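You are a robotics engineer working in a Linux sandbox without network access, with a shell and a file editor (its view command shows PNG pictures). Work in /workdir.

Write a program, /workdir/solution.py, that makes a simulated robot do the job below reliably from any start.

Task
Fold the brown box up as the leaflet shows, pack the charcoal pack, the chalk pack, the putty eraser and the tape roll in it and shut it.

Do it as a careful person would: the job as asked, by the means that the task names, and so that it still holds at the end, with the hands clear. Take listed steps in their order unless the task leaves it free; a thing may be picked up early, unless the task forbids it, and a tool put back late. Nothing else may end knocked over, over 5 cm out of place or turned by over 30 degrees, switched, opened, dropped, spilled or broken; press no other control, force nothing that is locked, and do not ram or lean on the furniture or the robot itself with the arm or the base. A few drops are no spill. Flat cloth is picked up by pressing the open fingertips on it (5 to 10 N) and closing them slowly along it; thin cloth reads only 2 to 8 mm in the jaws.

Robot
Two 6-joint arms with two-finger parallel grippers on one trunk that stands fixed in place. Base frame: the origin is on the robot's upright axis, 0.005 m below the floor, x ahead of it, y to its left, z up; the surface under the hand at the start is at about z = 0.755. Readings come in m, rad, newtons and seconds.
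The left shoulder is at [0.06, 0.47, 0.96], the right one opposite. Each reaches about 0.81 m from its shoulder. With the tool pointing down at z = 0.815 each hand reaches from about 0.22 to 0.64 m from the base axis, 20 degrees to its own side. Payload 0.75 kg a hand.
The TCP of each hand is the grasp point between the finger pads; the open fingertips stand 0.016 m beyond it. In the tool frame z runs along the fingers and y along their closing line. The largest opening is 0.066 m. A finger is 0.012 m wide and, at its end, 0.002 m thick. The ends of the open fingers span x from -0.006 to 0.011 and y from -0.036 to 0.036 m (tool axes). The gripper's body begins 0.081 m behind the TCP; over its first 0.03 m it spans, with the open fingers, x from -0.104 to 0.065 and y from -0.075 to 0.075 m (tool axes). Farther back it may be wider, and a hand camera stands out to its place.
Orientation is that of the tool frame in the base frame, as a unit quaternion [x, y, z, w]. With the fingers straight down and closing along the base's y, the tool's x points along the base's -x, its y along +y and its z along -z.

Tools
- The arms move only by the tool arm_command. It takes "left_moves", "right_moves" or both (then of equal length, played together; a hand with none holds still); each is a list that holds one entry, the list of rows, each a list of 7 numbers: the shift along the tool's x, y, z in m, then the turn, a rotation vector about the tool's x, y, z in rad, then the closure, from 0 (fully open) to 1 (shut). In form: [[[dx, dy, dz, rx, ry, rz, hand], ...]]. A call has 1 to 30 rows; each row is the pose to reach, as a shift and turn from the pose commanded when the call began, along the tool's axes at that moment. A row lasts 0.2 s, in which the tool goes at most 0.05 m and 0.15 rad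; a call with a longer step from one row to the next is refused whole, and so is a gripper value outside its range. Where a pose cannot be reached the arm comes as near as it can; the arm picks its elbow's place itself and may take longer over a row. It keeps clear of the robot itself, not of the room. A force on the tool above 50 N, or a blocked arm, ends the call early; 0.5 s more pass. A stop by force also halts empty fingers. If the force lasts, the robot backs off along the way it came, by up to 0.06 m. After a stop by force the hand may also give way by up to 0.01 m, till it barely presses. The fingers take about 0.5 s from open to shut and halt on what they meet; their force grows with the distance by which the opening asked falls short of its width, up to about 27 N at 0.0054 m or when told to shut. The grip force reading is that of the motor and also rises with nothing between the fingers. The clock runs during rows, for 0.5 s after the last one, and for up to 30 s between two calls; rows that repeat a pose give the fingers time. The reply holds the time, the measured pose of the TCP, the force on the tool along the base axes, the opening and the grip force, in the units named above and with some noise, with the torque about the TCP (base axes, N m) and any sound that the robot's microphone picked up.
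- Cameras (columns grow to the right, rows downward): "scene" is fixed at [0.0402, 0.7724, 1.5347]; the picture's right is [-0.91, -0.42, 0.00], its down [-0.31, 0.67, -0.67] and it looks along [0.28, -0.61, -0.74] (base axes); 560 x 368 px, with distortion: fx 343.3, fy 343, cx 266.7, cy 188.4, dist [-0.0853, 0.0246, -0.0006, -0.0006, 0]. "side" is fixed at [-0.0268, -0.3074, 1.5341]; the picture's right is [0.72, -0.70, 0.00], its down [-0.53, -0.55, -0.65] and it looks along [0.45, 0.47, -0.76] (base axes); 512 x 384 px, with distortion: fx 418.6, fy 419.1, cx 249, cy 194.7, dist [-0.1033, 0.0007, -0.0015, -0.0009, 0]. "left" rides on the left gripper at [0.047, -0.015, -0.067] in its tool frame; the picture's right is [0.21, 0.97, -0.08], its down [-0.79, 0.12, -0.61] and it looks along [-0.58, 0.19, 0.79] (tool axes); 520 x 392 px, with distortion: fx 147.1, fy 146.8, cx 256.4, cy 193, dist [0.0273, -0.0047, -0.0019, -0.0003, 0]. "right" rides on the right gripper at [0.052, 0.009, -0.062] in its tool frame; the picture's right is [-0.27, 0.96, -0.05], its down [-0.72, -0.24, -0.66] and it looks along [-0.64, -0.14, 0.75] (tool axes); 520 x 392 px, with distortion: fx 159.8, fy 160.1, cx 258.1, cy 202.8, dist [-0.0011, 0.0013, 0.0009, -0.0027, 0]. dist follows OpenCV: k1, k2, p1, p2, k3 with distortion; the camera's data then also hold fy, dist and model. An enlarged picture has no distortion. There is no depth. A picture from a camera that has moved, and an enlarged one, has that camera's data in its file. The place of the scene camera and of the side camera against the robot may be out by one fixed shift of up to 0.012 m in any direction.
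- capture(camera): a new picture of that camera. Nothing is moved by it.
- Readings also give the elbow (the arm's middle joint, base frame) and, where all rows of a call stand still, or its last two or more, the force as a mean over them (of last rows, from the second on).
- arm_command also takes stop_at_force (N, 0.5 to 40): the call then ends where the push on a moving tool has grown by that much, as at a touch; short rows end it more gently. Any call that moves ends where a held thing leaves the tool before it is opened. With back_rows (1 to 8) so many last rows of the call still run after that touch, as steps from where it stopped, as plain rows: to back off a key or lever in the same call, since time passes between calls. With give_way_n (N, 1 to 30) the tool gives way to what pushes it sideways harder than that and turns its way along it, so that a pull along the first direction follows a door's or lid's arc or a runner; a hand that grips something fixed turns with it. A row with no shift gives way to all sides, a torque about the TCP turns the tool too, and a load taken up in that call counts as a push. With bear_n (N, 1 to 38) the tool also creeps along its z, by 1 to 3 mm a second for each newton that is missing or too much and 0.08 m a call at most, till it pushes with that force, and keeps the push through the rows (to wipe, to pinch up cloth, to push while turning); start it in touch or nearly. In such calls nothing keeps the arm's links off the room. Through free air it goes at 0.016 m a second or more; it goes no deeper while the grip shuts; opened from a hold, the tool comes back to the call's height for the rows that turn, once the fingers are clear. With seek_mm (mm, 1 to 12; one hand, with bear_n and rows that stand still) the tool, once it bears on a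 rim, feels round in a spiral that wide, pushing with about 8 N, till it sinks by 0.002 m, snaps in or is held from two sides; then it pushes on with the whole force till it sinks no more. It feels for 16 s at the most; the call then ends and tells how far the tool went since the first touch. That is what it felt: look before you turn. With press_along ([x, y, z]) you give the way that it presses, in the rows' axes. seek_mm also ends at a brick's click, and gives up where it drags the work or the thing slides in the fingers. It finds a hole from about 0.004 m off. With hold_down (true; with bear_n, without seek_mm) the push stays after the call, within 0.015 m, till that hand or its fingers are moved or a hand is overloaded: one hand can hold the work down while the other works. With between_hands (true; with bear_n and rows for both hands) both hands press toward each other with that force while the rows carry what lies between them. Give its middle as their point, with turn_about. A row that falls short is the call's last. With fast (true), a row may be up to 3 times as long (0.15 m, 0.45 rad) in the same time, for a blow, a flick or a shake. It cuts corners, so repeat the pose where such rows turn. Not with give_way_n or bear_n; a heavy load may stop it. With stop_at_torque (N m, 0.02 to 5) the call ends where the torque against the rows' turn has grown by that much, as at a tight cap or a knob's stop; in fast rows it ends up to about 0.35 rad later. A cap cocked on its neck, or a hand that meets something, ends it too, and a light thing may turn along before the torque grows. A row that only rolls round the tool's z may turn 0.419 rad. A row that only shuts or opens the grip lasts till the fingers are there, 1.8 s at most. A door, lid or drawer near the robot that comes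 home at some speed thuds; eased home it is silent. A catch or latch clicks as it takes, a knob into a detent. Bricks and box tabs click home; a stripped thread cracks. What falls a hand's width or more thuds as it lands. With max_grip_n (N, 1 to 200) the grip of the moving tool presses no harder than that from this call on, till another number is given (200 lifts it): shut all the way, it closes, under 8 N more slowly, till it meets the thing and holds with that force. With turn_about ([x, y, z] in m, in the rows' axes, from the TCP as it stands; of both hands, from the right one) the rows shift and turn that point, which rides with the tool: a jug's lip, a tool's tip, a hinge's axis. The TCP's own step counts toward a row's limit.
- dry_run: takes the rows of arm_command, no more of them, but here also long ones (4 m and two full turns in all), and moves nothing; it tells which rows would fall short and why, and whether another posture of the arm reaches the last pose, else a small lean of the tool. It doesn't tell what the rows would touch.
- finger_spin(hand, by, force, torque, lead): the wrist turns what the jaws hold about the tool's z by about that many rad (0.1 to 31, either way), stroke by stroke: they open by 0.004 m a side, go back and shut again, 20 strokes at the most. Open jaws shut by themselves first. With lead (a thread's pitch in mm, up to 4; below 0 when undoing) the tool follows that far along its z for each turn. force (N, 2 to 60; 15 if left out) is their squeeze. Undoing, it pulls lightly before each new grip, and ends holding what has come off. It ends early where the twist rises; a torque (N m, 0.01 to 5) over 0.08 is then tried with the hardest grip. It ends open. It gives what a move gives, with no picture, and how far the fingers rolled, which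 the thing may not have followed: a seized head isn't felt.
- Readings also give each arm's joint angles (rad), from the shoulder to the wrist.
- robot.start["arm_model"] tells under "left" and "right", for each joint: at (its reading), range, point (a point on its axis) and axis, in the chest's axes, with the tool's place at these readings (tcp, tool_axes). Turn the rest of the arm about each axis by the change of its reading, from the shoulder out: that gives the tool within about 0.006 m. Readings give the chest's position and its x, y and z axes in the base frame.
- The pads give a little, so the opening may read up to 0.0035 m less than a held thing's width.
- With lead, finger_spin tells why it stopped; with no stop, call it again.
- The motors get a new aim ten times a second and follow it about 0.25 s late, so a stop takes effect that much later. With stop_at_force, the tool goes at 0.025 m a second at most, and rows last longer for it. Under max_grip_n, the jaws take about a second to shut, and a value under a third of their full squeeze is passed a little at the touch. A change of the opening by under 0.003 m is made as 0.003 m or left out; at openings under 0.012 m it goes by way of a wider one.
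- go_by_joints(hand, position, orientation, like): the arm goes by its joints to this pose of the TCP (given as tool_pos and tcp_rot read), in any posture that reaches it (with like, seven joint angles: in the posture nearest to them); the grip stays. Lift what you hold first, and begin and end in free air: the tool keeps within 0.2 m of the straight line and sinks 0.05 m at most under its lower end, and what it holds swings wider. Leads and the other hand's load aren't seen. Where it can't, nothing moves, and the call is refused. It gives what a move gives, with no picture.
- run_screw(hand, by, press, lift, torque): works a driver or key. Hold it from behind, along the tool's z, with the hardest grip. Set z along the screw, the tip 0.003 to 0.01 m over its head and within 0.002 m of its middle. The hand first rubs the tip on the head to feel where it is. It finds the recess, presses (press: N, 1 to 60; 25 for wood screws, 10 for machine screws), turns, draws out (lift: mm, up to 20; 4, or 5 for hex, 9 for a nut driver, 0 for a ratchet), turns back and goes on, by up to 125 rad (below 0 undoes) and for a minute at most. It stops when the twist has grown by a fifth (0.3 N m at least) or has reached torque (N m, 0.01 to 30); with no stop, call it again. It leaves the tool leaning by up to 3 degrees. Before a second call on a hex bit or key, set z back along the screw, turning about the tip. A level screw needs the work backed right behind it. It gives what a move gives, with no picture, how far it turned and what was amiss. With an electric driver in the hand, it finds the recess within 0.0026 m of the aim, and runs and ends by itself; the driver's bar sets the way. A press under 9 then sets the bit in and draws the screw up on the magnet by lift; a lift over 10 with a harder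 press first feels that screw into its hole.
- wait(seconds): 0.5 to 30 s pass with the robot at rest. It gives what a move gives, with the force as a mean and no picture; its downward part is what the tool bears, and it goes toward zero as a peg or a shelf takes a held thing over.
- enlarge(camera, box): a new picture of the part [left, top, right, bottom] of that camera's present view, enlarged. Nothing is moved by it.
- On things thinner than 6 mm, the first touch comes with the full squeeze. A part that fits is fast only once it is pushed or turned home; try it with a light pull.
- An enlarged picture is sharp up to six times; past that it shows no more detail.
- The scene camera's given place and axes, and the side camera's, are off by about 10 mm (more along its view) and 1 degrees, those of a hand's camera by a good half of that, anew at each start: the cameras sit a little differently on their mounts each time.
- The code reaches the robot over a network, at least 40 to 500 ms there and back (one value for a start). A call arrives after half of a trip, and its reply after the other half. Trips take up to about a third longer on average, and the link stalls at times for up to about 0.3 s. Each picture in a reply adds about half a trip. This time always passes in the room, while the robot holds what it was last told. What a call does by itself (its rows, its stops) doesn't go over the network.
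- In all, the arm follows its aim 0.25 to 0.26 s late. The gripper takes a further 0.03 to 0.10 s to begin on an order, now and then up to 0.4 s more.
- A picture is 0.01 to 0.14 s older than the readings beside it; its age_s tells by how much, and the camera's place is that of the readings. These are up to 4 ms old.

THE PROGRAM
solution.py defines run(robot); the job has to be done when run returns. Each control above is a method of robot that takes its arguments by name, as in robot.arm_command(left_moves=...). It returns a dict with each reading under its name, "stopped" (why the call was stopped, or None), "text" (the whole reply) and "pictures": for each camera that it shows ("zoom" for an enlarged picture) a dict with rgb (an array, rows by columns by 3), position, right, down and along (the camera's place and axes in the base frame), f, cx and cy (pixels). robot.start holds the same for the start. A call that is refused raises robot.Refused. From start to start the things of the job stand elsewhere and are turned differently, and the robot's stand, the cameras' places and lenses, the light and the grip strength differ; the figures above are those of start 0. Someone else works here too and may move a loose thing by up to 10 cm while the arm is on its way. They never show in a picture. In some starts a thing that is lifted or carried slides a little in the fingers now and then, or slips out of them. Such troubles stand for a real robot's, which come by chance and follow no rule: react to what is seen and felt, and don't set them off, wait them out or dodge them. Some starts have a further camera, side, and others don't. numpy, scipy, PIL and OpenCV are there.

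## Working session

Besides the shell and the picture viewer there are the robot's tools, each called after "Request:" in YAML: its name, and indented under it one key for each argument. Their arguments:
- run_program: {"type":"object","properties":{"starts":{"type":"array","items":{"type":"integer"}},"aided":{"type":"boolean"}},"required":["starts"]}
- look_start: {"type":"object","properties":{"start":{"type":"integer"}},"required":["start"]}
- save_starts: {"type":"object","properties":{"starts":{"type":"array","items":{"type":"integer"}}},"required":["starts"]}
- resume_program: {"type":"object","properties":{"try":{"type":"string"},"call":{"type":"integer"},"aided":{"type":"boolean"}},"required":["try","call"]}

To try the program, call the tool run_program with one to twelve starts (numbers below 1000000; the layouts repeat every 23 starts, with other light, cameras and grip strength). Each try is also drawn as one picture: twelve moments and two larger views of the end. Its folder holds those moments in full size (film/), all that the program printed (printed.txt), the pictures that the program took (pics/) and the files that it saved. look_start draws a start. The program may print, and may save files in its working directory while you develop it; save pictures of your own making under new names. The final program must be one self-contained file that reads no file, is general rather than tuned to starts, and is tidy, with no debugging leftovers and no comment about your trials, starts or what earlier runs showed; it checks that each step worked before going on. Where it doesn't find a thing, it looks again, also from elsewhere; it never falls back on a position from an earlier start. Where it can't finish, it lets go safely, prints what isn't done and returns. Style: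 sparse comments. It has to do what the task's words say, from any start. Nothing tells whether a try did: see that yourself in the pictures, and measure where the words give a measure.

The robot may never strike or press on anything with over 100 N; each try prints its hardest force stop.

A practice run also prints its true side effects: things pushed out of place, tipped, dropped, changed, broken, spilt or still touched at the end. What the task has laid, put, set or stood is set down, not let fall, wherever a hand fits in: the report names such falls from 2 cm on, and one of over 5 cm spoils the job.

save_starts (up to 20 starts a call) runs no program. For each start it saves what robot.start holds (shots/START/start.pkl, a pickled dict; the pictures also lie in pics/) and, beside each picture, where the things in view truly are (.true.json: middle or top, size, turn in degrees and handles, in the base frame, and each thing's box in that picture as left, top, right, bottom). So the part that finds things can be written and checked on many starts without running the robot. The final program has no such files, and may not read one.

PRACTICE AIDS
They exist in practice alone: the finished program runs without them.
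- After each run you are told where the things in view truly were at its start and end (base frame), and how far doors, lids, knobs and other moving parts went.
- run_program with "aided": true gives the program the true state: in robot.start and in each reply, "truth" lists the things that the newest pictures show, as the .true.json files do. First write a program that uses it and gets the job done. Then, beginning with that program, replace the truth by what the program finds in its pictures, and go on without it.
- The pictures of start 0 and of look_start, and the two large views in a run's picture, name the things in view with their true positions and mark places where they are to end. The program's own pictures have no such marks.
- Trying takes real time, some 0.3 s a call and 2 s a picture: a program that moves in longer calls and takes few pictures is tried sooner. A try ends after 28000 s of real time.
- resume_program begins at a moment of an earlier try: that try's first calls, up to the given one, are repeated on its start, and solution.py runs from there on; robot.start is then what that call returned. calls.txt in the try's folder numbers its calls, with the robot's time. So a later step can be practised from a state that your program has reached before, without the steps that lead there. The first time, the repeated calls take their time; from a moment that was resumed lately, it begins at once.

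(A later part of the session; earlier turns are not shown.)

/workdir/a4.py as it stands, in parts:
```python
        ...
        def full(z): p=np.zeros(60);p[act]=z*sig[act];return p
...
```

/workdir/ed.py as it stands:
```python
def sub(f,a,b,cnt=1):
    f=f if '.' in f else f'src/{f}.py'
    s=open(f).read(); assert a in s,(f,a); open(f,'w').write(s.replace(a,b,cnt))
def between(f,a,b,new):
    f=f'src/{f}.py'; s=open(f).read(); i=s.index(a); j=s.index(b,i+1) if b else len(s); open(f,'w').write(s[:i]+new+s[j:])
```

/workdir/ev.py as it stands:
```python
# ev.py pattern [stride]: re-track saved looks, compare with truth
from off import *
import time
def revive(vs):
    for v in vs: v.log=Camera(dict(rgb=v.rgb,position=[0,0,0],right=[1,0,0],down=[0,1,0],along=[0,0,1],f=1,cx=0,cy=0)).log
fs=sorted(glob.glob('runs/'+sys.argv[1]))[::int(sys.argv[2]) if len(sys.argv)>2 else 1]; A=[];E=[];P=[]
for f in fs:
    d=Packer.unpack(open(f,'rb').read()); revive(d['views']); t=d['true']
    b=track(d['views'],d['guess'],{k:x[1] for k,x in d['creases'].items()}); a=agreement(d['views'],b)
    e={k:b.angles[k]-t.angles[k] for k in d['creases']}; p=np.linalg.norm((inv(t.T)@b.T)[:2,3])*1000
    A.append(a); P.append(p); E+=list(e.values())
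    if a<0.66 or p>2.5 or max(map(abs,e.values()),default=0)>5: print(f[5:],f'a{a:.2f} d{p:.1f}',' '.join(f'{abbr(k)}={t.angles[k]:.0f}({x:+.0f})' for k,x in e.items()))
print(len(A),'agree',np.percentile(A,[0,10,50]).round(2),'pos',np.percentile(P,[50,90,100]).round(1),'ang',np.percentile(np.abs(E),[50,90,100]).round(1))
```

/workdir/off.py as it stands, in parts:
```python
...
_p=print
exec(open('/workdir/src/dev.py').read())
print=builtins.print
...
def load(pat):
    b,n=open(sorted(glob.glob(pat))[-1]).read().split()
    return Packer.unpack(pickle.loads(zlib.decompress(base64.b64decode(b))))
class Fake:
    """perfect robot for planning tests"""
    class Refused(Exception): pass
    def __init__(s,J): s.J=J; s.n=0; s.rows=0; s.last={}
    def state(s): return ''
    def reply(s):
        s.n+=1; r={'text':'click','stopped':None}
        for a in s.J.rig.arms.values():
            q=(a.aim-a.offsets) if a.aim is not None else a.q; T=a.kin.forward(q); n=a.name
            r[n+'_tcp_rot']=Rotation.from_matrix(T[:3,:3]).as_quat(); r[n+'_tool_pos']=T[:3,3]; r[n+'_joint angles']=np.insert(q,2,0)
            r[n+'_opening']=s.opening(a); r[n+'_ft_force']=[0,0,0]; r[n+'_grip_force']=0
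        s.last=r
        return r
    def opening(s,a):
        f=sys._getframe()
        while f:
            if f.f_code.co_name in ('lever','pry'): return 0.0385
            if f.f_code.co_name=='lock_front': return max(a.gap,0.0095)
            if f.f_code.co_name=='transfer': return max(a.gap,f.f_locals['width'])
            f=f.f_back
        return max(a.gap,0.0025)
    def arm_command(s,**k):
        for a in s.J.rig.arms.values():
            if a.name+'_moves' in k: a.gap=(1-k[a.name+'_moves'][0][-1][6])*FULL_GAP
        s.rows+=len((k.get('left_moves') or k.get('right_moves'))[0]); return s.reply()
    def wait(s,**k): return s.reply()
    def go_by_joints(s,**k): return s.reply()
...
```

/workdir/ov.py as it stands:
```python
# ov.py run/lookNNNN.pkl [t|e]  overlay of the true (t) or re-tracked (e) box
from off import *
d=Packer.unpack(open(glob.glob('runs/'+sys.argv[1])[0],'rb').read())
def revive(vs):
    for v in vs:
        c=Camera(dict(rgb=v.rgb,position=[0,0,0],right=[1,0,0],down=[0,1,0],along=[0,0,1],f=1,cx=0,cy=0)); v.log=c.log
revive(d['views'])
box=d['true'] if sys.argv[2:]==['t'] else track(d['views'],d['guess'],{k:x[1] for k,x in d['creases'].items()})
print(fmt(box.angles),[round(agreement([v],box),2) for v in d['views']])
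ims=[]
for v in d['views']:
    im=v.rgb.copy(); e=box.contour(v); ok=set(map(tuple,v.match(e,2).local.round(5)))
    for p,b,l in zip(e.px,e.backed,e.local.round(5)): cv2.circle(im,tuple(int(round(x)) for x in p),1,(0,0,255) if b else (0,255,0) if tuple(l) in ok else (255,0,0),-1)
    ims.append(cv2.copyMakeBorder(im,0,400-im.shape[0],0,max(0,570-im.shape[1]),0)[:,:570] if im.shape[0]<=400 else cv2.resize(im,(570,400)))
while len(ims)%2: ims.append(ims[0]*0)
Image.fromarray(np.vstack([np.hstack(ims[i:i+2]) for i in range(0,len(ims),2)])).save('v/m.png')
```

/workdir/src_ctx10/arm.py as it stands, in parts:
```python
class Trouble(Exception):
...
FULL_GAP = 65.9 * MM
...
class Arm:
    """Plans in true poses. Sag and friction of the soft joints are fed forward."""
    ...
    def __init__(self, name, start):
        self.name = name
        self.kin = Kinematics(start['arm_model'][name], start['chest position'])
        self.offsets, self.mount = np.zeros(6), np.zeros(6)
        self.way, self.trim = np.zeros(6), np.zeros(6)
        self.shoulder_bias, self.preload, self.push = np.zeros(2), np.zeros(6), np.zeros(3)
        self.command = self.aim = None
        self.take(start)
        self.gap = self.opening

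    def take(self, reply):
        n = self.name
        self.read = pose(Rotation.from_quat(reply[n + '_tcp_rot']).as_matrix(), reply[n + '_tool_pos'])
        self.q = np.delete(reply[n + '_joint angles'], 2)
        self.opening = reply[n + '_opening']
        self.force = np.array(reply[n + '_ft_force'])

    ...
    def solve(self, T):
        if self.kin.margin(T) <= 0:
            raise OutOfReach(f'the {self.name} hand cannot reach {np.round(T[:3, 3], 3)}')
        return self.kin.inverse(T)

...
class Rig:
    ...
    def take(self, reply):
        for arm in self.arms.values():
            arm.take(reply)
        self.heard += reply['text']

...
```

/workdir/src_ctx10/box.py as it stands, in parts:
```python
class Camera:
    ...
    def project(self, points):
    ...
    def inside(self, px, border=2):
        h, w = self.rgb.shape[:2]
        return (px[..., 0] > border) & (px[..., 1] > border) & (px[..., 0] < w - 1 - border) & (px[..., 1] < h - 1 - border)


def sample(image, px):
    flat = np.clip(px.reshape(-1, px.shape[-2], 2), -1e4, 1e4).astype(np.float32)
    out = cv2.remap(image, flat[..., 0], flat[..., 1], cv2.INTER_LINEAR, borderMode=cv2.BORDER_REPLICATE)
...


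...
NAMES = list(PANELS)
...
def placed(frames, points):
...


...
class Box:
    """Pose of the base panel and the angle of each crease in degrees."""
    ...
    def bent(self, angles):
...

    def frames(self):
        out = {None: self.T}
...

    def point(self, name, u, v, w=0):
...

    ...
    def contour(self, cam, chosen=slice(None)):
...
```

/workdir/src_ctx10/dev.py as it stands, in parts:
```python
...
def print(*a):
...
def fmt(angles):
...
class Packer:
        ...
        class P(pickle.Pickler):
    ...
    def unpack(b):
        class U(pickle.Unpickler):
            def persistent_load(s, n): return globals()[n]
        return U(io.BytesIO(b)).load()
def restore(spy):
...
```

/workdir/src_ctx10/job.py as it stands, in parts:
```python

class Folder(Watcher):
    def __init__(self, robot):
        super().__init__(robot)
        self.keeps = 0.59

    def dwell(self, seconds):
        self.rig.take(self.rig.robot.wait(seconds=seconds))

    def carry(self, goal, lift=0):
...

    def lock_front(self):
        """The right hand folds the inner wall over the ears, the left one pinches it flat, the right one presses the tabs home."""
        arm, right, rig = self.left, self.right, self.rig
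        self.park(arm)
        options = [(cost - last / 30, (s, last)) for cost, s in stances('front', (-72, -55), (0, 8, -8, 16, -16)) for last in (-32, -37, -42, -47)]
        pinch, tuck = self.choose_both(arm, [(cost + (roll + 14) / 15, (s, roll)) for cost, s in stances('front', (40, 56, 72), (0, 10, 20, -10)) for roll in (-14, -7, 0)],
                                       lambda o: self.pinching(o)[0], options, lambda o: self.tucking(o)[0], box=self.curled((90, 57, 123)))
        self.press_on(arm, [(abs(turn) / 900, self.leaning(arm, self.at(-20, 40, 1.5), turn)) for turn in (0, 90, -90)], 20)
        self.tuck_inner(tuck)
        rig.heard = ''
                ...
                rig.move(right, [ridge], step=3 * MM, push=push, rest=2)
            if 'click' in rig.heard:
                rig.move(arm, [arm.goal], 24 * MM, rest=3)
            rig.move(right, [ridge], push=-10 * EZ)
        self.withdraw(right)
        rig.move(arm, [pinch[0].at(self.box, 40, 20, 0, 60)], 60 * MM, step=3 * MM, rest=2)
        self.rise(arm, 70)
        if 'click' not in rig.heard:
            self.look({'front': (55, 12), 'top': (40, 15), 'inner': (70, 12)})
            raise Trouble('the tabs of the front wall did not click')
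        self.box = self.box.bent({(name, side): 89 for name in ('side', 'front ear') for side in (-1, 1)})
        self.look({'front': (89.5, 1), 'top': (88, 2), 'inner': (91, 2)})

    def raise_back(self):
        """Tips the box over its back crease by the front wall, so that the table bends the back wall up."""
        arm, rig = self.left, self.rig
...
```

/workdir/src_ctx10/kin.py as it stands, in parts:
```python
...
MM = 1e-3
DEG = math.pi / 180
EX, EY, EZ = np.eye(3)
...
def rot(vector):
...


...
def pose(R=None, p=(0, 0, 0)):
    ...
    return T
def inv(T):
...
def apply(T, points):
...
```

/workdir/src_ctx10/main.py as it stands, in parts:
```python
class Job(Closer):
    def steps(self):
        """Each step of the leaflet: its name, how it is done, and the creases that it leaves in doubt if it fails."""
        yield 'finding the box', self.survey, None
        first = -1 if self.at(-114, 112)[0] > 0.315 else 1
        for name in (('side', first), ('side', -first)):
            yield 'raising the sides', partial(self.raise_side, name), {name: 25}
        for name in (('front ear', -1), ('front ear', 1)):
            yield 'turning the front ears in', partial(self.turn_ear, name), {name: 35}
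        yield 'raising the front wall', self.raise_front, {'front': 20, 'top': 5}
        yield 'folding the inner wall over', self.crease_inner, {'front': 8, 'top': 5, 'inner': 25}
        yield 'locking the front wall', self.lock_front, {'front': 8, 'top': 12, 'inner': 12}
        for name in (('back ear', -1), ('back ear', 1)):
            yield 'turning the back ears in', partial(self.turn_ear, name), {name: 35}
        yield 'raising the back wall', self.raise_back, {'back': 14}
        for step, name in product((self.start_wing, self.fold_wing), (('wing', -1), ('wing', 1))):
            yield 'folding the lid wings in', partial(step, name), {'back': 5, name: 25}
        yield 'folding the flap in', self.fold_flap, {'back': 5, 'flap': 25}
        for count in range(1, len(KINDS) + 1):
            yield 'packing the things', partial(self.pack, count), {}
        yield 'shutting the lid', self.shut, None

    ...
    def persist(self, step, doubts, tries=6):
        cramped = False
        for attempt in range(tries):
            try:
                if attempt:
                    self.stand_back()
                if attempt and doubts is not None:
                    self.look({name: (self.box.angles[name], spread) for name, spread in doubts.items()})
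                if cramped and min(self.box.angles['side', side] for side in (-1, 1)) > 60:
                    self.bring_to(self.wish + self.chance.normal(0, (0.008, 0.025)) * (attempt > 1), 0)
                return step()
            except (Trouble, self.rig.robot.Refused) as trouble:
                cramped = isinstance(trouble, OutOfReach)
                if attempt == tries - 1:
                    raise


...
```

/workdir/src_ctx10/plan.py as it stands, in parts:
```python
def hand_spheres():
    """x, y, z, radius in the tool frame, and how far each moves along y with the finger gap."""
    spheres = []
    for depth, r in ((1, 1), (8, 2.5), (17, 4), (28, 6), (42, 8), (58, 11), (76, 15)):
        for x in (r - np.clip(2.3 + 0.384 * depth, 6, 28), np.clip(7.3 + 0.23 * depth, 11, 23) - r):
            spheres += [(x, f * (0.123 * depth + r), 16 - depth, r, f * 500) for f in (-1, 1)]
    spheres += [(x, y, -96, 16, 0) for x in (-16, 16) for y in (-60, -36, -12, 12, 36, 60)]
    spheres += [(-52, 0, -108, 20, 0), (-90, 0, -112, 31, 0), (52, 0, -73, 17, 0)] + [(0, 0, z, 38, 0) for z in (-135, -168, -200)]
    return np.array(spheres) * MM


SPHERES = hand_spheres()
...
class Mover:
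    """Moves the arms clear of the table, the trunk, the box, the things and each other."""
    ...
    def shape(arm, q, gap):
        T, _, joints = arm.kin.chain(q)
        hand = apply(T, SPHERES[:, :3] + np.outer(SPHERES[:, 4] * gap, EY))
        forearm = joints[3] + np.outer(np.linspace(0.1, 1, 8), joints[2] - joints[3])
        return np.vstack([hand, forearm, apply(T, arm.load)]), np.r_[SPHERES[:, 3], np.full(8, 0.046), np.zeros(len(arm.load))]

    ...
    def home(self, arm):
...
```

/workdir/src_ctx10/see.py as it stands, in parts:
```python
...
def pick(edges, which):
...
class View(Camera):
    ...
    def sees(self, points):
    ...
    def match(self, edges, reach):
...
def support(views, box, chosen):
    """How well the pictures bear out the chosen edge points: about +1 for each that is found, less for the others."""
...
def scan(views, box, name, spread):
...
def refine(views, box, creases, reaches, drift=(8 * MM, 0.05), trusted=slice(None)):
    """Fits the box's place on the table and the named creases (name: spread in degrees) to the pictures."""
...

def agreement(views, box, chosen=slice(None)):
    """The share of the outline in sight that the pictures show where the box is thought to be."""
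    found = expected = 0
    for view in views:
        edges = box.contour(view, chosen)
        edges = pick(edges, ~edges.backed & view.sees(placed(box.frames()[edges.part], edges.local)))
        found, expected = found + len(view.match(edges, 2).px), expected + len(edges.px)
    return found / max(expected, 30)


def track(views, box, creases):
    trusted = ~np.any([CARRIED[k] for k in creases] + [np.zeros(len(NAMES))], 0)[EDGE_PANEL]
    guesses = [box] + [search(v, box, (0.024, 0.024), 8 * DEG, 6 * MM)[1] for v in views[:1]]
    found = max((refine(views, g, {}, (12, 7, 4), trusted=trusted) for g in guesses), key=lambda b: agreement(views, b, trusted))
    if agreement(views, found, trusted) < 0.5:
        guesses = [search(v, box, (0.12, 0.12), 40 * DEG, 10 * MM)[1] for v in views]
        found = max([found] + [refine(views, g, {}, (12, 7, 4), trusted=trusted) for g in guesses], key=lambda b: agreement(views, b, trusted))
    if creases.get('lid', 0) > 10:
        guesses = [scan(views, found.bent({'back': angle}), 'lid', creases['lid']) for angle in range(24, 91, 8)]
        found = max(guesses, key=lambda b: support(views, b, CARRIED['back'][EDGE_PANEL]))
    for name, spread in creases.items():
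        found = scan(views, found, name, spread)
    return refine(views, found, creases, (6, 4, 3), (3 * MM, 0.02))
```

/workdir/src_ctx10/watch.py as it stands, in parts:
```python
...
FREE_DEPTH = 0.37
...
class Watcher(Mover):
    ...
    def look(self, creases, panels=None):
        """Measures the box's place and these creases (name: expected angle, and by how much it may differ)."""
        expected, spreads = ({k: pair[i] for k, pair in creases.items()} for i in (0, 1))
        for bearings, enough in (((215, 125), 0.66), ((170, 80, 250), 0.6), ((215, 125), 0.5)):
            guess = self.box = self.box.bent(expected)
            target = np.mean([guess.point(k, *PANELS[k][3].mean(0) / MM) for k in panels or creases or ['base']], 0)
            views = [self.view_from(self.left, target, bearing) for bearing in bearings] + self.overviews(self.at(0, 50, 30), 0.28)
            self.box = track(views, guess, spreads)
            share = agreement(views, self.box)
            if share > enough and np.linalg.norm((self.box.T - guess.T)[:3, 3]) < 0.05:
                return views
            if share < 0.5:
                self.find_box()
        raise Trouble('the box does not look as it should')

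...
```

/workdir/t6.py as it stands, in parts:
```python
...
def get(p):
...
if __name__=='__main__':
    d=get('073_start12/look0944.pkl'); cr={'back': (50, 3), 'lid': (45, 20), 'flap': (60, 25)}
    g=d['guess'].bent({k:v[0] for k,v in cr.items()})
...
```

```bash
cd /workdir && cat > /tmp/e.py <<'EOF'
from ed import *
between('see',"def agreement(","def track(",'''def agreement(views, box, chosen=slice(None)):
    """The share of the outline, where in sight and not in the dark, that the pictures show where the box is thought to be."""
    found = expected = 0
    for view in views:
        edges = box.contour(view, chosen)
        edges = pick(edges, ~edges.backed & view.sees(placed(box.frames()[edges.part], edges.local)))
        if len(edges.px):
            edges = pick(edges, sample(view.log[..., 0], edges.px - 4 * edges.normal) > math.log(65))
        found, expected = found + len(view.match(edges, 2).px), expected + len(edges.px)
    return found / max(expected, 30)


''')
between('see',"    if creases.get('lid', 0) > 10:",None,'''    several = {name: angles for name, (angles, _) in creases.items() if np.ndim(angles)}
    spreads = {name: spread for name, (_, spread) in creases.items()}
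    if several:
        name = list(creases)[len(several)]
        guesses = [scan(views, found.bent(dict(zip(several, angles))), name, spreads[name]) for angles in product(*several.values())]
        found = max(guesses, key=lambda b: support(views, b, ~trusted))
    for name, spread in spreads.items():
        found = scan(views, found, name, spread)
    return refine(views, found, spreads, (6, 4, 3), (3 * MM, 0.02))
''')
sub('watch','''(name: expected angle, and by how much it may differ)."""
        expected, spreads = ({k: pair[i] for k, pair in creases.items()} for i in (0, 1))
''','''(name: one or several likely angles, and by how much they may be out)."""
        expected = {name: np.mean(angles) for name, (angles, _) in creases.items()}
''')
sub('watch',"track(views, guess, spreads)","track(views, guess, creases)")
sub('shut',"{'back': (50, 3), 'lid'","{'back': (range(24, 91, 8), 3), 'lid'")
sub('job',"""class Folder(Watcher):""","""CURLED_ANYHOW = {'front': (range(33, 91, 7), 3), 'top': ((6, 22, 42, 82), 6), 'inner': (75, 13)}


class Folder(Watcher):""")
sub('job',"""            self.look({'front': (55, 12), 'top': (40, 15), 'inner': (70, 12)})
            raise Trouble('the tabs of the front wall did not click')
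""","""            raise Trouble('the tabs of the front wall did not click')

    def lock_front(self):
        if self.box.angles['front'] < 85 or 'click' not in self.rig.heard:
            self.press_front_home()
""")
sub('job',"""    def lock_front(self):
        \"\"\"The right""","""    def press_front_home(self):
        \"\"\"The right""")
sub('job',"self.look({'front': (89.5, 1), 'top': (88, 2), 'inner': (91, 2)})","self.look({'front': (89.5, 1), 'top': (84, 2), 'inner': (95, 2)})")
sub('main',"{name: 25}\n","{name: (40, 25)}\n")
s=open('src/main.py').read().replace("{name: 35}","{name: (55, 30)}").replace("{'front': 20, 'top': 5}","{'front': (30, 20), 'top': (5, 5)}").replace("{'front': 8, 'top': 5, 'inner': 25}","{'front': (range(33, 62, 7), 3), 'top': ((4, 14), 4), 'inner': (35, 15)}").replace("{'front': 8, 'top': 12, 'inner': 12}","CURLED_ANYHOW").replace("{'back': 14}","{'back': (20, 14)}").replace("{'back': 5, name: 25}","{'back': (28, 6), name: (50, 25)}").replace("{'back': 5, 'flap': 25}","{'back': (28, 6), 'flap': (35, 25)}").replace("self.look({name: (self.box.angles[name], spread) for name, spread in doubts.items()})","self.look(doubts)")
open('src/main.py','w').write(s)
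for f in ('ev.py','ov.py'):
    s=open(f).read().replace("{k:x[1] for k,x in d['creases'].items()}","d['creases']|({'back':(range(24,91,8),3)} if d['creases'].get('lid',(0,0))[1]>10 else {})"); open(f,'w').write(s)
EOF
PYTHONPATH=. python3 /tmp/e.py; cat > t7.py <<'EOF'
from t6 import *
import time
for n in (402,438,455,468,505,544):
    d=get(f'073_start7/look0{n}.pkl'); t=time.time()
    b=track(d['views'],d['guess'].bent({k:np.mean(v[0]) for k,v in CURLED_ANYHOW.items()}),CURLED_ANYHOW)
    print(n,[(round(b.angles[k]),round(d['true'].angles[k])) for k in CURLED_ANYHOW],round(agreement(d['views'],b),2),round(time.time()-t), fmt({k:d['true'].angles[k] for k in NAMES if k[0] in('side','front ear')}))
for p in ('073_start12/look0432.pkl','073_start12/look0385.pkl','073_start9/look04*.pkl','073_start11/look041*.pkl'):
    d=get(p); b=track(d['views'],d['guess'].bent({k:np.mean(v[0]) for k,v in CURLED_ANYHOW.items()}),CURLED_ANYHOW)
    print(p,[(round(b.angles[k]),round(d['true'].angles[k])) for k in CURLED_ANYHOW],round(agreement(d['views'],b),2))
EOF
OMP_NUM_THREADS=1 python3 t7.py & OMP_NUM_THREADS=1 python3 ev.py '073_start1[12]/look*.pkl'; wait
```

```text
073_start11/look0722.pkl a0.77 d1.0 back=30(+0) lid=45(-46) flap=60(-2)
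073_start11/look0774.pkl a0.74 d1.3 back=87(+1) lid=94(-4) flap=85(+20)
073_start12/look0754.pkl a0.64 d0.8 
073_start12/look0787.pkl a0.64 d0.7 
073_start12/look0807.pkl a0.63 d0.7 
073_start12/look0840.pkl a0.64 d0.7 
073_start12/look0860.pkl a0.63 d0.8 
073_start12/look0903.pkl a0.63 d0.7 
073_start12/look0944.pkl a0.63 d0.8 
65 agree [0.63 0.65 0.82] pos [0.8 1.3 1.7] ang [ 0.6  2.6 46.1]
402 [(39, 41), (21, 5), (53, 67)] 0.82 6 s-=81 fe-=86 s+=82 fe+=86
438 [(52, 52), (5, 5), (67, 67)] 0.81 7 s-=81 fe-=86 s+=82 fe+=88
455 [(52, 52), (5, 5), (67, 67)] 0.81 6 s-=81 fe-=86 s+=82 fe+=88
468 [(48, 52), (21, 5), (58, 67)] 0.78 5 s-=80 fe-=86 s+=82 fe+=88
505 [(53, 54), (6, 6), (68, 67)] 0.81 6 s-=79 fe-=87 s+=80 fe+=88
544 [(53, 54), (5, 5), (68, 67)] 0.81 6 s-=80 fe-=86 s+=80 fe+=86
073_start12/look0432.pkl [(89, 89), (86, 84), (105, 95)] 0.81
073_start12/look0385.pkl [(46, 48), (20, 13), (50, 54)] 0.68
073_start9/look04*.pkl [(89, 89), (85, 86), (105, 93)] 0.84
073_start11/look041*.pkl [(89, 89), (86, 92), (104, 88)] 0.93
```

```bash
cd /workdir && cat r2.py; python3 r2.py 073_start7 366 379 06
```

```text
# r2.py run first last [ck]
from off import *
d=glob.glob(f'runs/{sys.argv[1]}')[0]; a,b=int(sys.argv[2]),int(sys.argv[3])
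J=load(d+f'/ck_{sys.argv[4] if len(sys.argv)>4 else "end"}.txt'); B=inv(J.box.T); last={}
for n,cmd,r in pickle.load(open(d+'/rec.pkl','rb')):
    if not a-1<=n<=b: continue
    o=[]
    for arm in J.rig.arms.values():
        arm.take(r); c=cmd[arm.name]
        if n>=a and (arm.name not in last or np.abs(last[arm.name]-arm.read).max()>3e-4 or np.abs(last[arm.name+'c']-c).max()>1e-6 or abs(last[arm.name+'o']-arm.opening)>1e-3):
            o.append(f"{arm.name[0]} {(apply(B@arm.tool,TIP)*1000).round(1).tolist()} lag{(B[:3,:3]@(c-arm.read)[:3,3]*1000).round().astype(int).tolist()} F{(B[:3,:3]@arm.force).round().astype(int).tolist()} o{arm.opening*1000:.1f} g{r[arm.name+'_grip_force']:.0f}".replace(', ',','))
        last[arm.name]=arm.read; last[arm.name+'c']=c; last[arm.name+'o']=arm.opening
    if n>=a: print(n,' '.join(o))
366 l [-20.7,42.2,1.8] lag[-9,4,-12] F[9,-5,24] o0.0 g4 r [-161.8,-553.1,329.6] lag[-3,-3,6] F[9,8,4] o65.7 g0
367 l [-20.6,42.2,1.8] lag[-9,4,-12] F[9,-5,24] o0.0 g5 r [-71.7,-150.4,77.1] lag[1,5,8] F[-7,-12,7] o65.7 g0
368 r [-64.1,-102.8,42.9] lag[2,6,10] F[-8,-13,8] o65.7 g0
369 l [-19.0,45.8,1.6] lag[-10,1,-12] F[9,0,24] o0.0 g5 r [-67.0,-86.6,49.8] lag[1,9,35] F[4,3,-6] o61.6 g10
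370 l [-18.8,46.3,1.7] lag[-10,0,-12] F[8,-1,21] o0.0 g4 r [-67.2,-88.7,30.0] lag[5,1,18] F[13,28,2] o41.4 g10
371 l [-18.3,41.3,70.5] lag[6,-4,18] F[-1,1,-10] o0.0 g4 r [-67.2,-88.7,30.0] lag[5,1,18] F[13,26,2] o41.4 g10
372 l [62.6,-89.5,74.5] lag[3,-3,8] F[-26,21,-2] o40.7 g0
373 l [64.3,-90.8,52.4] lag[-1,-1,-9] F[2,-2,16] o39.9 g0 r [-66.4,-89.0,29.9] lag[4,1,18] F[11,22,1] o41.4 g10
374 l [65.3,-92.8,51.6] lag[-2,2,-14] F[17,-13,22] o39.9 g0 r [-65.4,-89.8,29.4] lag[3,2,19] F[5,12,-1] o41.4 g10
375 l [65.3,-91.9,51.4] lag[3,2,4] F[23,-19,11] o40.7 g1 r [-65.4,-89.8,29.4] lag[3,2,19] F[9,20,0] o41.4 g10
376 l [65.4,-91.8,51.1] lag[2,3,-1] F[22,-18,13] o40.7 g0
377 l [65.9,-93.3,49.9] lag[-3,8,-33] F[-10,5,31] o40.3 g0 r [-64.9,-90.7,28.8] lag[3,3,19] F[4,10,0] o41.4 g10
378 l [70.3,-99.7,46.2] lag[4,-3,17] F[6,-4,2] o36.9 g0 r [-60.6,-94.1,24.4] lag[3,6,24] F[11,19,2] o41.4 g10
379 l [69.4,-100.0,46.5] lag[5,-3,16] F[16,-12,5] o34.6 g1 r [-61.7,-96.1,25.4] lag[7,9,44] F[-7,-15,-2] o41.4 g10
```

```bash
cd /workdir && cat > t8.py <<'EOF'
from off import *
def gapat(d,ck,calls):
    J=load(d+f'/ck_{ck}.txt'); best=(9,)
    for n,cmd,r in pickle.load(open(d+'/rec.pkl','rb')):
        if n not in calls: continue
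        for a in J.rig.arms.values(): a.take(r)
        (P,r1),(Q,r2)=[J.shape(a,a.q+a.offsets,a.opening) for a in (J.left,J.right)]
        D=np.linalg.norm(P[:,None]-Q,axis=2)-r1[:,None]-r2; i,j=np.unravel_index(D.argmin(),D.shape)
        best=min(best,(round(D.min(),4),n,'L',(apply(inv(J.left.tool),P[i])*1000).round().tolist(),'R',(apply(inv(J.right.tool),Q[j])*1000).round().tolist(),'Linr',(apply(inv(J.right.tool),P[i])*1000).round().tolist(),'Rinl',(apply(inv(J.left.tool),Q[j])*1000).round().tolist()))
    return best
for n in (372,373,374,377): print(gapat('runs/073_start7','06',[n]))
for d in sorted(glob.glob('runs/07[13]_*'))+['runs/064_start3']:
    try:
        a,b=[int(open(d+f'/ck_0{k}.txt').read().split()[1]) for k in (6,7)]; print(d,gapat(d,'06',range(a,b))[:6])
    except FileNotFoundError: pass
EOF
python3 t8.py; grep -E "^(373|377) " runs/073_start7/calls.txt; ls runs/073_start7/film
```

```text
(np.float64(0.0085), 372, 'L', [52.0, 0.0, -73.0], 'R', [-90.0, -0.0, -112.0], 'Linr', [-110.0, 51.0, -100.0], 'Rinl', [71.0, -52.0, -62.0])
(np.float64(0.0042), 373, 'L', [53.0, -0.0, -73.0], 'R', [-90.0, 0.0, -112.0], 'Linr', [-107.0, 39.0, -82.0], 'Rinl', [76.0, -46.0, -83.0])
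(np.float64(0.0047), 374, 'L', [52.0, 0.0, -73.0], 'R', [-90.0, 0.0, -112.0], 'Linr', [-107.0, 40.0, -82.0], 'Rinl', [75.0, -46.0, -83.0])
(np.float64(0.0063), 377, 'L', [52.0, 0.0, -74.0], 'R', [-90.0, -0.0, -112.0], 'Linr', [-105.0, 42.0, -80.0], 'Rinl', [72.0, -49.0, -85.0])
runs/071_start10 (np.float64(0.0122), 375, 'L', [16.0, -60.0, -96.0], 'R', [-90.0, 0.0, -112.0])
runs/071_start7 (np.float64(0.0064), 400, 'L', [52.0, 0.0, -73.0], 'R', [-90.0, -0.0, -112.0])
runs/071_start8 (np.float64(0.0075), 331, 'L', [52.0, -0.0, -73.0], 'R', [-90.0, 0.0, -112.0])
runs/071_start9 (np.float64(0.0072), 370, 'L', [52.0, 0.0, -73.0], 'R', [-90.0, 0.0, -112.0])
runs/073_start11 (np.float64(0.0121), 381, 'L', [52.0, 1.0, -73.0], 'R', [-90.0, 0.0, -111.0])
runs/073_start12 (np.float64(0.0153), 406, 'L', [17.0, -60.0, -96.0], 'R', [-89.0, 0.0, -111.0])
runs/073_start9 (np.float64(0.0079), 380, 'L', [52.0, 0.0, -73.0], 'R', [-90.0, -1.0, -112.0])
runs/064_start3 (np.float64(0.0184), 668, 'L', [15.0, -59.0, -96.0], 'R', [-90.0, 1.0, -112.0])
373 898.9 s arm_command
377 905.4 s arm_command
00_0s.png
01_50s.png
02_109s.png
03_153s.png
04_214s.png
05_308s.png
06_474s.png
07_655s.png
08_807s.png
09_962s.png
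10_1221s.png
11_1427s.png
```

```bash
cd /workdir && cat > /tmp/a.py <<'EOF'
from off import *
for n in list(range(20))+[30,31,32]:
    s=pickle.load(open(f'/workdir/shots/{n}/start.pkl','rb')); o=[]
    for a in ('left','right'):
        A=Arm(a,s); o.append((apply(inv(A.read),np.array(s['pictures'][a]['position']))*1000).round().astype(int).tolist())
    print(n,*o,end='; ')
EOF
PYTHONPATH=. python3 /tmp/a.py; python3 - <<'EOF'
from PIL import Image
import glob
fs=sorted(glob.glob('/workdir/runs/073_start7/pics/*zoom.png'))
ims=[Image.open(f) for f in (fs[-1],fs[-2],fs[-7],fs[-8])]
W=Image.new('RGB',(1200,800))
for i,im in enumerate(ims): im.thumbnail((600,400)); W.paste(im.point(lambda v:min(255,int((v/255)**0.55*300))),(i%2*600,i//2*400))
W.save('/workdir/v/m.png')
EOF
```

```text
Traceback (most recent call last):
  File "/tmp/a.py", line 1, in <module>
    from off import *
  File "/workdir/off.py", line 3, in <module>
    exec(''.join(open(f'/workdir/src/{p.strip()}.py').read() for p in open('/workdir/src/ORDER')))
    ~~~~^^^^^^^^^^^^^^^^^^^^^^^^^^^^^^^^^^^^^^^^^^^^^^^^^^^^^^^^^^^^^^^^^^^^^^^^^^^^^^^^^^^^^^^^^^
  File "<string>", line 8, in <module>
ModuleNotFoundError: No module named 'cv2'
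```

View /workdir/v/m.png

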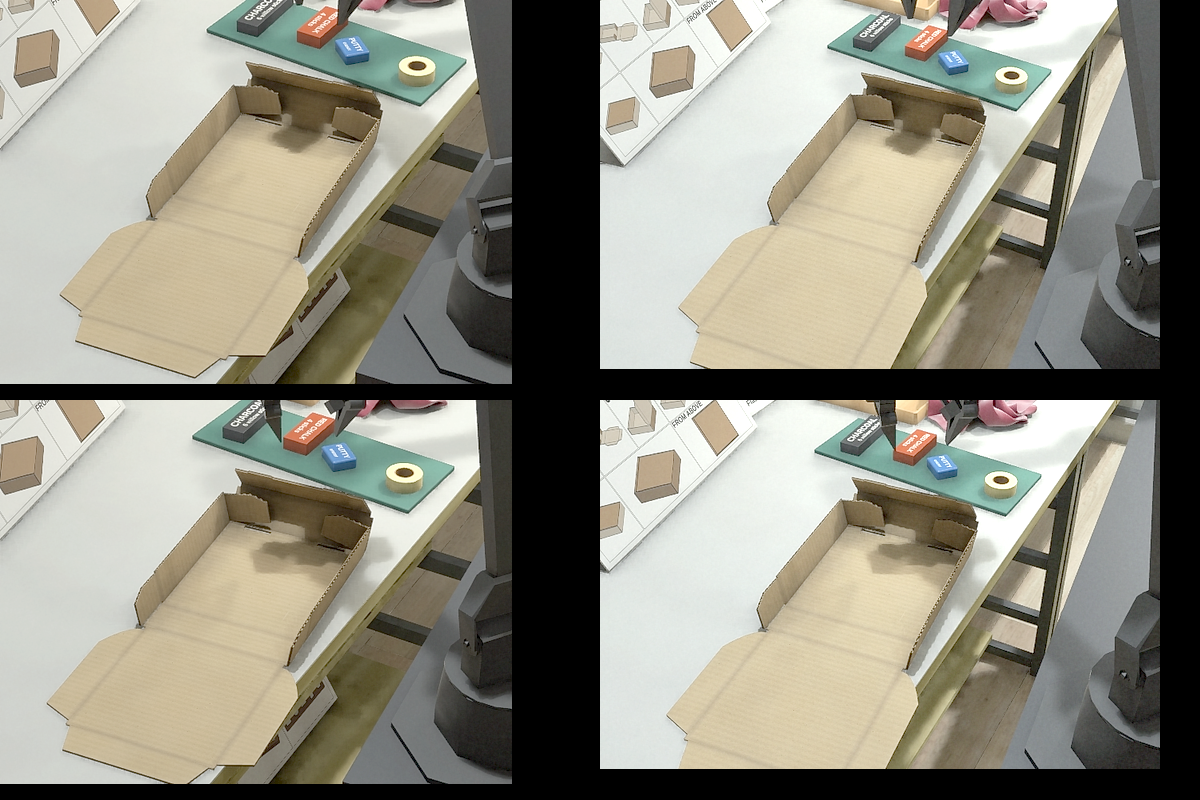

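```bash
cd /workdir && cat > t9.py <<'EOF'
from t6 import *
for n in list(range(20))+[30,31,32]:
    s=pickle.load(open(f'/workdir/shots/{n}/start.pkl','rb')); o=[]
    for a in ('left','right'):
        A=Arm(a,s); o.append((apply(inv(A.read),np.array(s['pictures'][a]['position']))*1000).round().astype(int).tolist())
    print(n,*o,end='; ')
ims=[]
for f in sorted(glob.glob('runs/073_start12/look*.pkl'))[::4]:
    d=get(f[5:]); v=d['views'][-1]; h=[x for x in d['views'] if x.arm][-1]
    P,r=Mover.shape(h.arm,h.q+h.arm.offsets,FULL_GAP); im=cv2.resize((255*(v.rgb/255.)**0.5).astype(np.uint8),None,fx=2,fy=2)
    c=v.project(P[34])*2
    if not v.inside(c/2,60): continue
    for p,rr in zip(P[28:46],r[28:46]): cv2.circle(im,tuple((v.project(p)*2).astype(int)),int(2*rr/np.linalg.norm(p-v.T[:3,3])*v.focal[0]),(255,0,0),1)
    cv2.circle(im,tuple((v.project(h.T[:3,3])*2).astype(int)),3,(0,255,0),-1)
    ims.append(cv2.getRectSubPix(im,(400,340),tuple(map(float,c))))
ims=(ims*6)[:6]
Image.fromarray(np.vstack([np.hstack(ims[:3]),np.hstack(ims[3:])])).save('v/m.png')
EOF
python3 t9.py
```

```text
0 [48, -16, -67] [51, 8, -60]; 1 [48, -12, -63] [47, 17, -61]; 2 [53, -13, -67] [47, 12, -66]; 3 [52, -8, -66] [49, 11, -62]; 4 [47, -19, -64] [54, 12, -66]; 5 [57, -14, -67] [45, 11, -60]; 6 [50, -10, -65] [49, 17, -60]; 7 [53, -13, -62] [45, 14, -60]; 8 [54, -16, -67] [51, 9, -65]; 9 [51, -12, -66] [49, 11, -63]; 10 [50, -9, -62] [44, 18, -61]; 11 [48, -14, -66] [50, 15, -60]; 12 [56, -9, -63] [49, 12, -62]; 13 [55, -11, -63] [55, 9, -63]; 14 [49, -8, -65] [49, 12, -60]; 15 [56, -14, -67] [50, 12, -64]; 16 [50, -10, -63] [50, 7, -65]; 17 [51, -11, -67] [53, 16, -66]; 18 [55, -11, -67] [48, 11, -61]; 19 [52, -8, -66] [44, 18, -62]; 30 [52, -15, -65] [53, 10, -62]; 31 [47, -13, -64] [43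, 19, -62]; 32 [53, -11, -64] [46, 6, -61]; 
```

View /workdir/v/m.png

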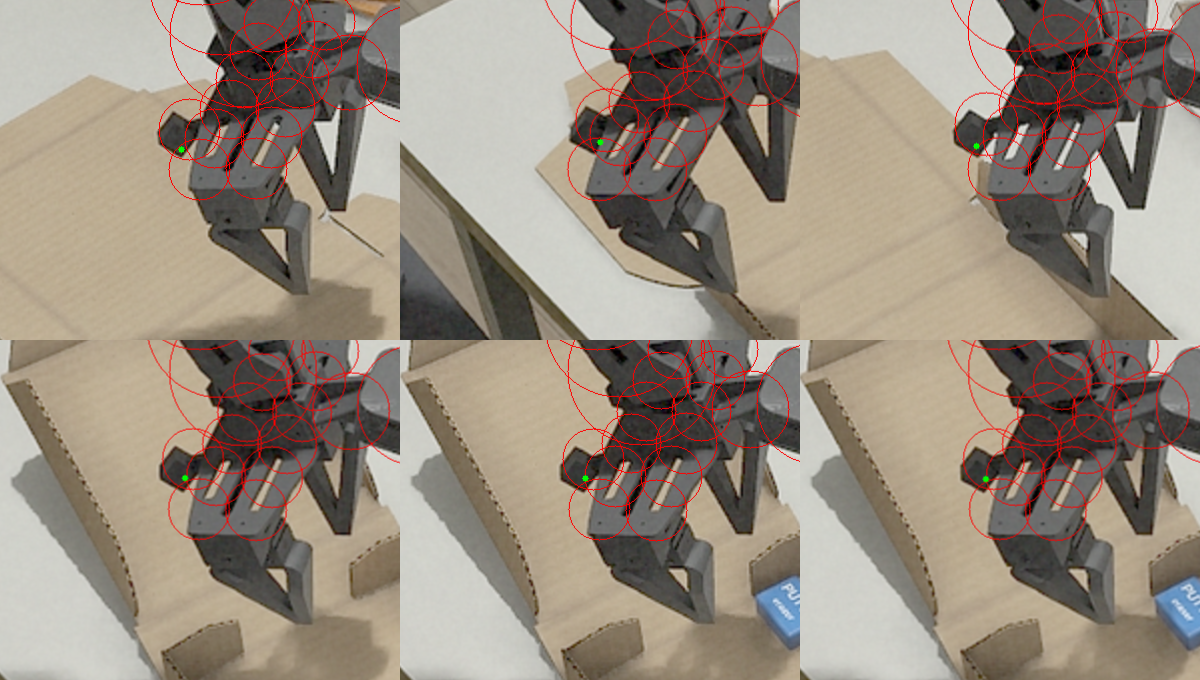

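```bash
cd /workdir && cat > /tmp/e.py <<'EOF'
from ed import *
sub('plan',", (52, 0, -73, 17, 0)]","]")
sub('plan',"""        return np.vstack([hand, forearm, apply(T, arm.load)]), np.r_[SPHERES[:, 3], np.full(8, 0.046), np.zeros(len(arm.load))]""",
"""        radii = np.r_[SPHERES[:, 3], 0.015, np.full(8, 0.046), np.zeros(len(arm.load))]
        return np.vstack([hand, apply(T, arm.camera), forearm, apply(T, arm.load)]), radii""")
sub('arm',"""        self.gap = self.opening

""","""        self.gap = self.opening
        self.camera = apply(inv(self.read) @ Camera(start['pictures'][name]).T, -12 * MM * EZ)

""")
s=open('off.py').read()
s=s.replace("class Fake:","Arm.camera=np.array([60,-15,-72])*MM\nclass Fake:"); open('off.py','w').write(s)
EOF
PYTHONPATH=. python3 /tmp/e.py; cat t4.py; cat t1.py
```

```text
# t4.py steps xs ys yaws : planning map
exec(open('off.py').read())
import traceback,copy
from multiprocessing import Pool
print=lambda *a:None
def states():
    J=layout(8); out={}; J.board=None; J.things={}; J.edge=(0.2,0)
    flow(J,1,2,1)
    for i in range(3,16):
        r=J.rig.robot; J.rig.robot=None; J.fixed={}; out[i]=copy.deepcopy(J); J.rig.robot=r; flow(J,i,i,1)
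    J.rig.robot=None; out[20]=J
    return out
S=states()
def one(a):
    i,x,y,yaw=a; J=copy.deepcopy(S[i]); J.rig.robot=Fake(J); J.box=Box(pose(rot(EZ*yaw*DEG),[x/1000,y/1000,0.752]),J.box.angles)
    J.far_limit=max(0.63,x/1000-0.13+FREE_DEPTH)
    try:
        for arm in (J.left,J.right): arm.aim=arm.solve(J.home(arm))
        if i==20: J.tuck_flap(); J.press_lid()
        else: flow(J,i,i,1)
    except Trouble as e: return [f'{f.name}:{f.lineno}' for f in traceback.extract_tb(e.__traceback__) if f.name not in ('one','flow','persist','f')][:2]
steps,xs,ys,yaws=[eval(a+',') for a in sys.argv[1:5]]
for i in steps:
    A=list(product([i],xs,ys,yaws)); R=dict(zip(A,Pool(2).map(one,A))); kinds=sorted({str(r) for r in R.values() if r})
    _p('step',i,'ok' if not kinds else kinds)
    if kinds:
        for y in ys: _p(' y',y,'  '.join(''.join('.' if not R[i,x,y,w] else str(kinds.index(str(R[i,x,y,w]))) for w in yaws) for x in xs))
exec(open('off.py').read())
import traceback,time
from multiprocessing import Pool
print=lambda *a:None
def one(n):
    J=layout(n); t=time.time(); msg='ok'
    try:
        flow(J,1,int(os.environ.get("LAST",15)),1); J.things={}; "LAST" in os.environ or (J.bring_to(PACK_STATION),J.tuck_flap(),J.press_lid())
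    except Trouble as e: msg=str(e)+' '+' '.join(f'{f.name}:{f.lineno}' for f in traceback.extract_tb(e.__traceback__)[1:])
    return f"{n} {J.box.T[:2,3].round(3)} {rotvec(J.box.T[:3,:3])[2]/DEG:.0f} {msg} {J.rig.robot.n} {J.rig.robot.rows} {time.time()-t:.0f}s"
R=Pool(2).map(one,[int(x) for x in sys.argv[1:]] or range(20))
for r in R:
    if ' ok ' not in r or len(R)<5: _p(r)
_p(sum(' ok ' in r for r in R),'ok;',R[0])
```

```bash
cd /workdir && python3 - <<'EOF'
s=open('off.py').read().replace("Arm.camera=np.array([60,-15,-72])*MM\n",""); open('off.py','w').write(s)
s=open('src/dev.py').read()
s=s.replace("        return U(io.BytesIO(b)).load()","""        o = U(io.BytesIO(b)).load()
        for a in o.rig.arms.values() if hasattr(o, 'rig') else ():
            if not hasattr(a, 'camera'): a.camera = np.array([60, -15 if a.name == 'left' else 14, -72]) * MM
        return o""")
open('src/dev.py','w').write(s)
EOF
time OMP_NUM_THREADS=1 timeout 560 python3 t4.py 7 390,405,420,440 220,240,260,280,300 -5,0,5
```

```text
real	9m20.013s
user	0m31.404s
sys	0m0.151s
```

```bash
cd /workdir && pkill -f t4.py; cat > t10.py <<'EOF'
exec(open('off.py').read())
import time,copy
from multiprocessing import Pool
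J0=load('runs/073_start7/ck_06.txt')
class Done(Exception): pass
def one(a):
    x,y,yaw=a; J=copy.deepcopy(J0); J.rig.robot=Fake(J); J.board=None; J.things={}
    J.box=Box(pose(rot(EZ*yaw*DEG),[x/1000,y/1000,0.755]),J.box.angles); J.far_limit=max(0.63,x/1000-0.13+FREE_DEPTH)
    for arm in (J.left,J.right): arm.aim=arm.solve(J.home(arm))
    cb=J.choose_both; t=time.time()
    def f(*a,**k): raise Done(cb(*a,**k))
    J.choose_both=f
    try: J.press_front_home()
    except Done as e: return f"{a} "+' '.join(f'{s.along},{s.flip},{s.tilt},{r}' for s,r in e.args[0])+f' {time.time()-t:.0f}s'
    except Trouble as e: return f'{a} FAIL {time.time()-t:.0f}s'
for r in Pool(2).imap(one,list(product(*[eval(a+',') for a in sys.argv[1:4]]))): _p(r,flush=True)
EOF
OMP_NUM_THREADS=1 timeout 300 python3 t10.py 395,415,435 230,255,290 0
```

```text
(395, 230, 0) 72,1,10,-14 -72,1,-8,-42 23s
(395, 255, 0) 72,1,10,-14 -72,1,-8,-42 15s
(395, 290, 0) 72,1,10,-14 -72,1,-8,-42 7s
(415, 230, 0) 72,1,0,0 -72,1,-8,-47 25s
(415, 255, 0) 72,1,10,-14 -72,1,-8,-42 20s
(415, 290, 0) FAIL 35s
(435, 230, 0) 72,1,0,0 -72,1,-8,-47 26s
(435, 255, 0) 72,1,0,0 -72,1,-8,-47 20s
(435, 290, 0) FAIL 30s
```

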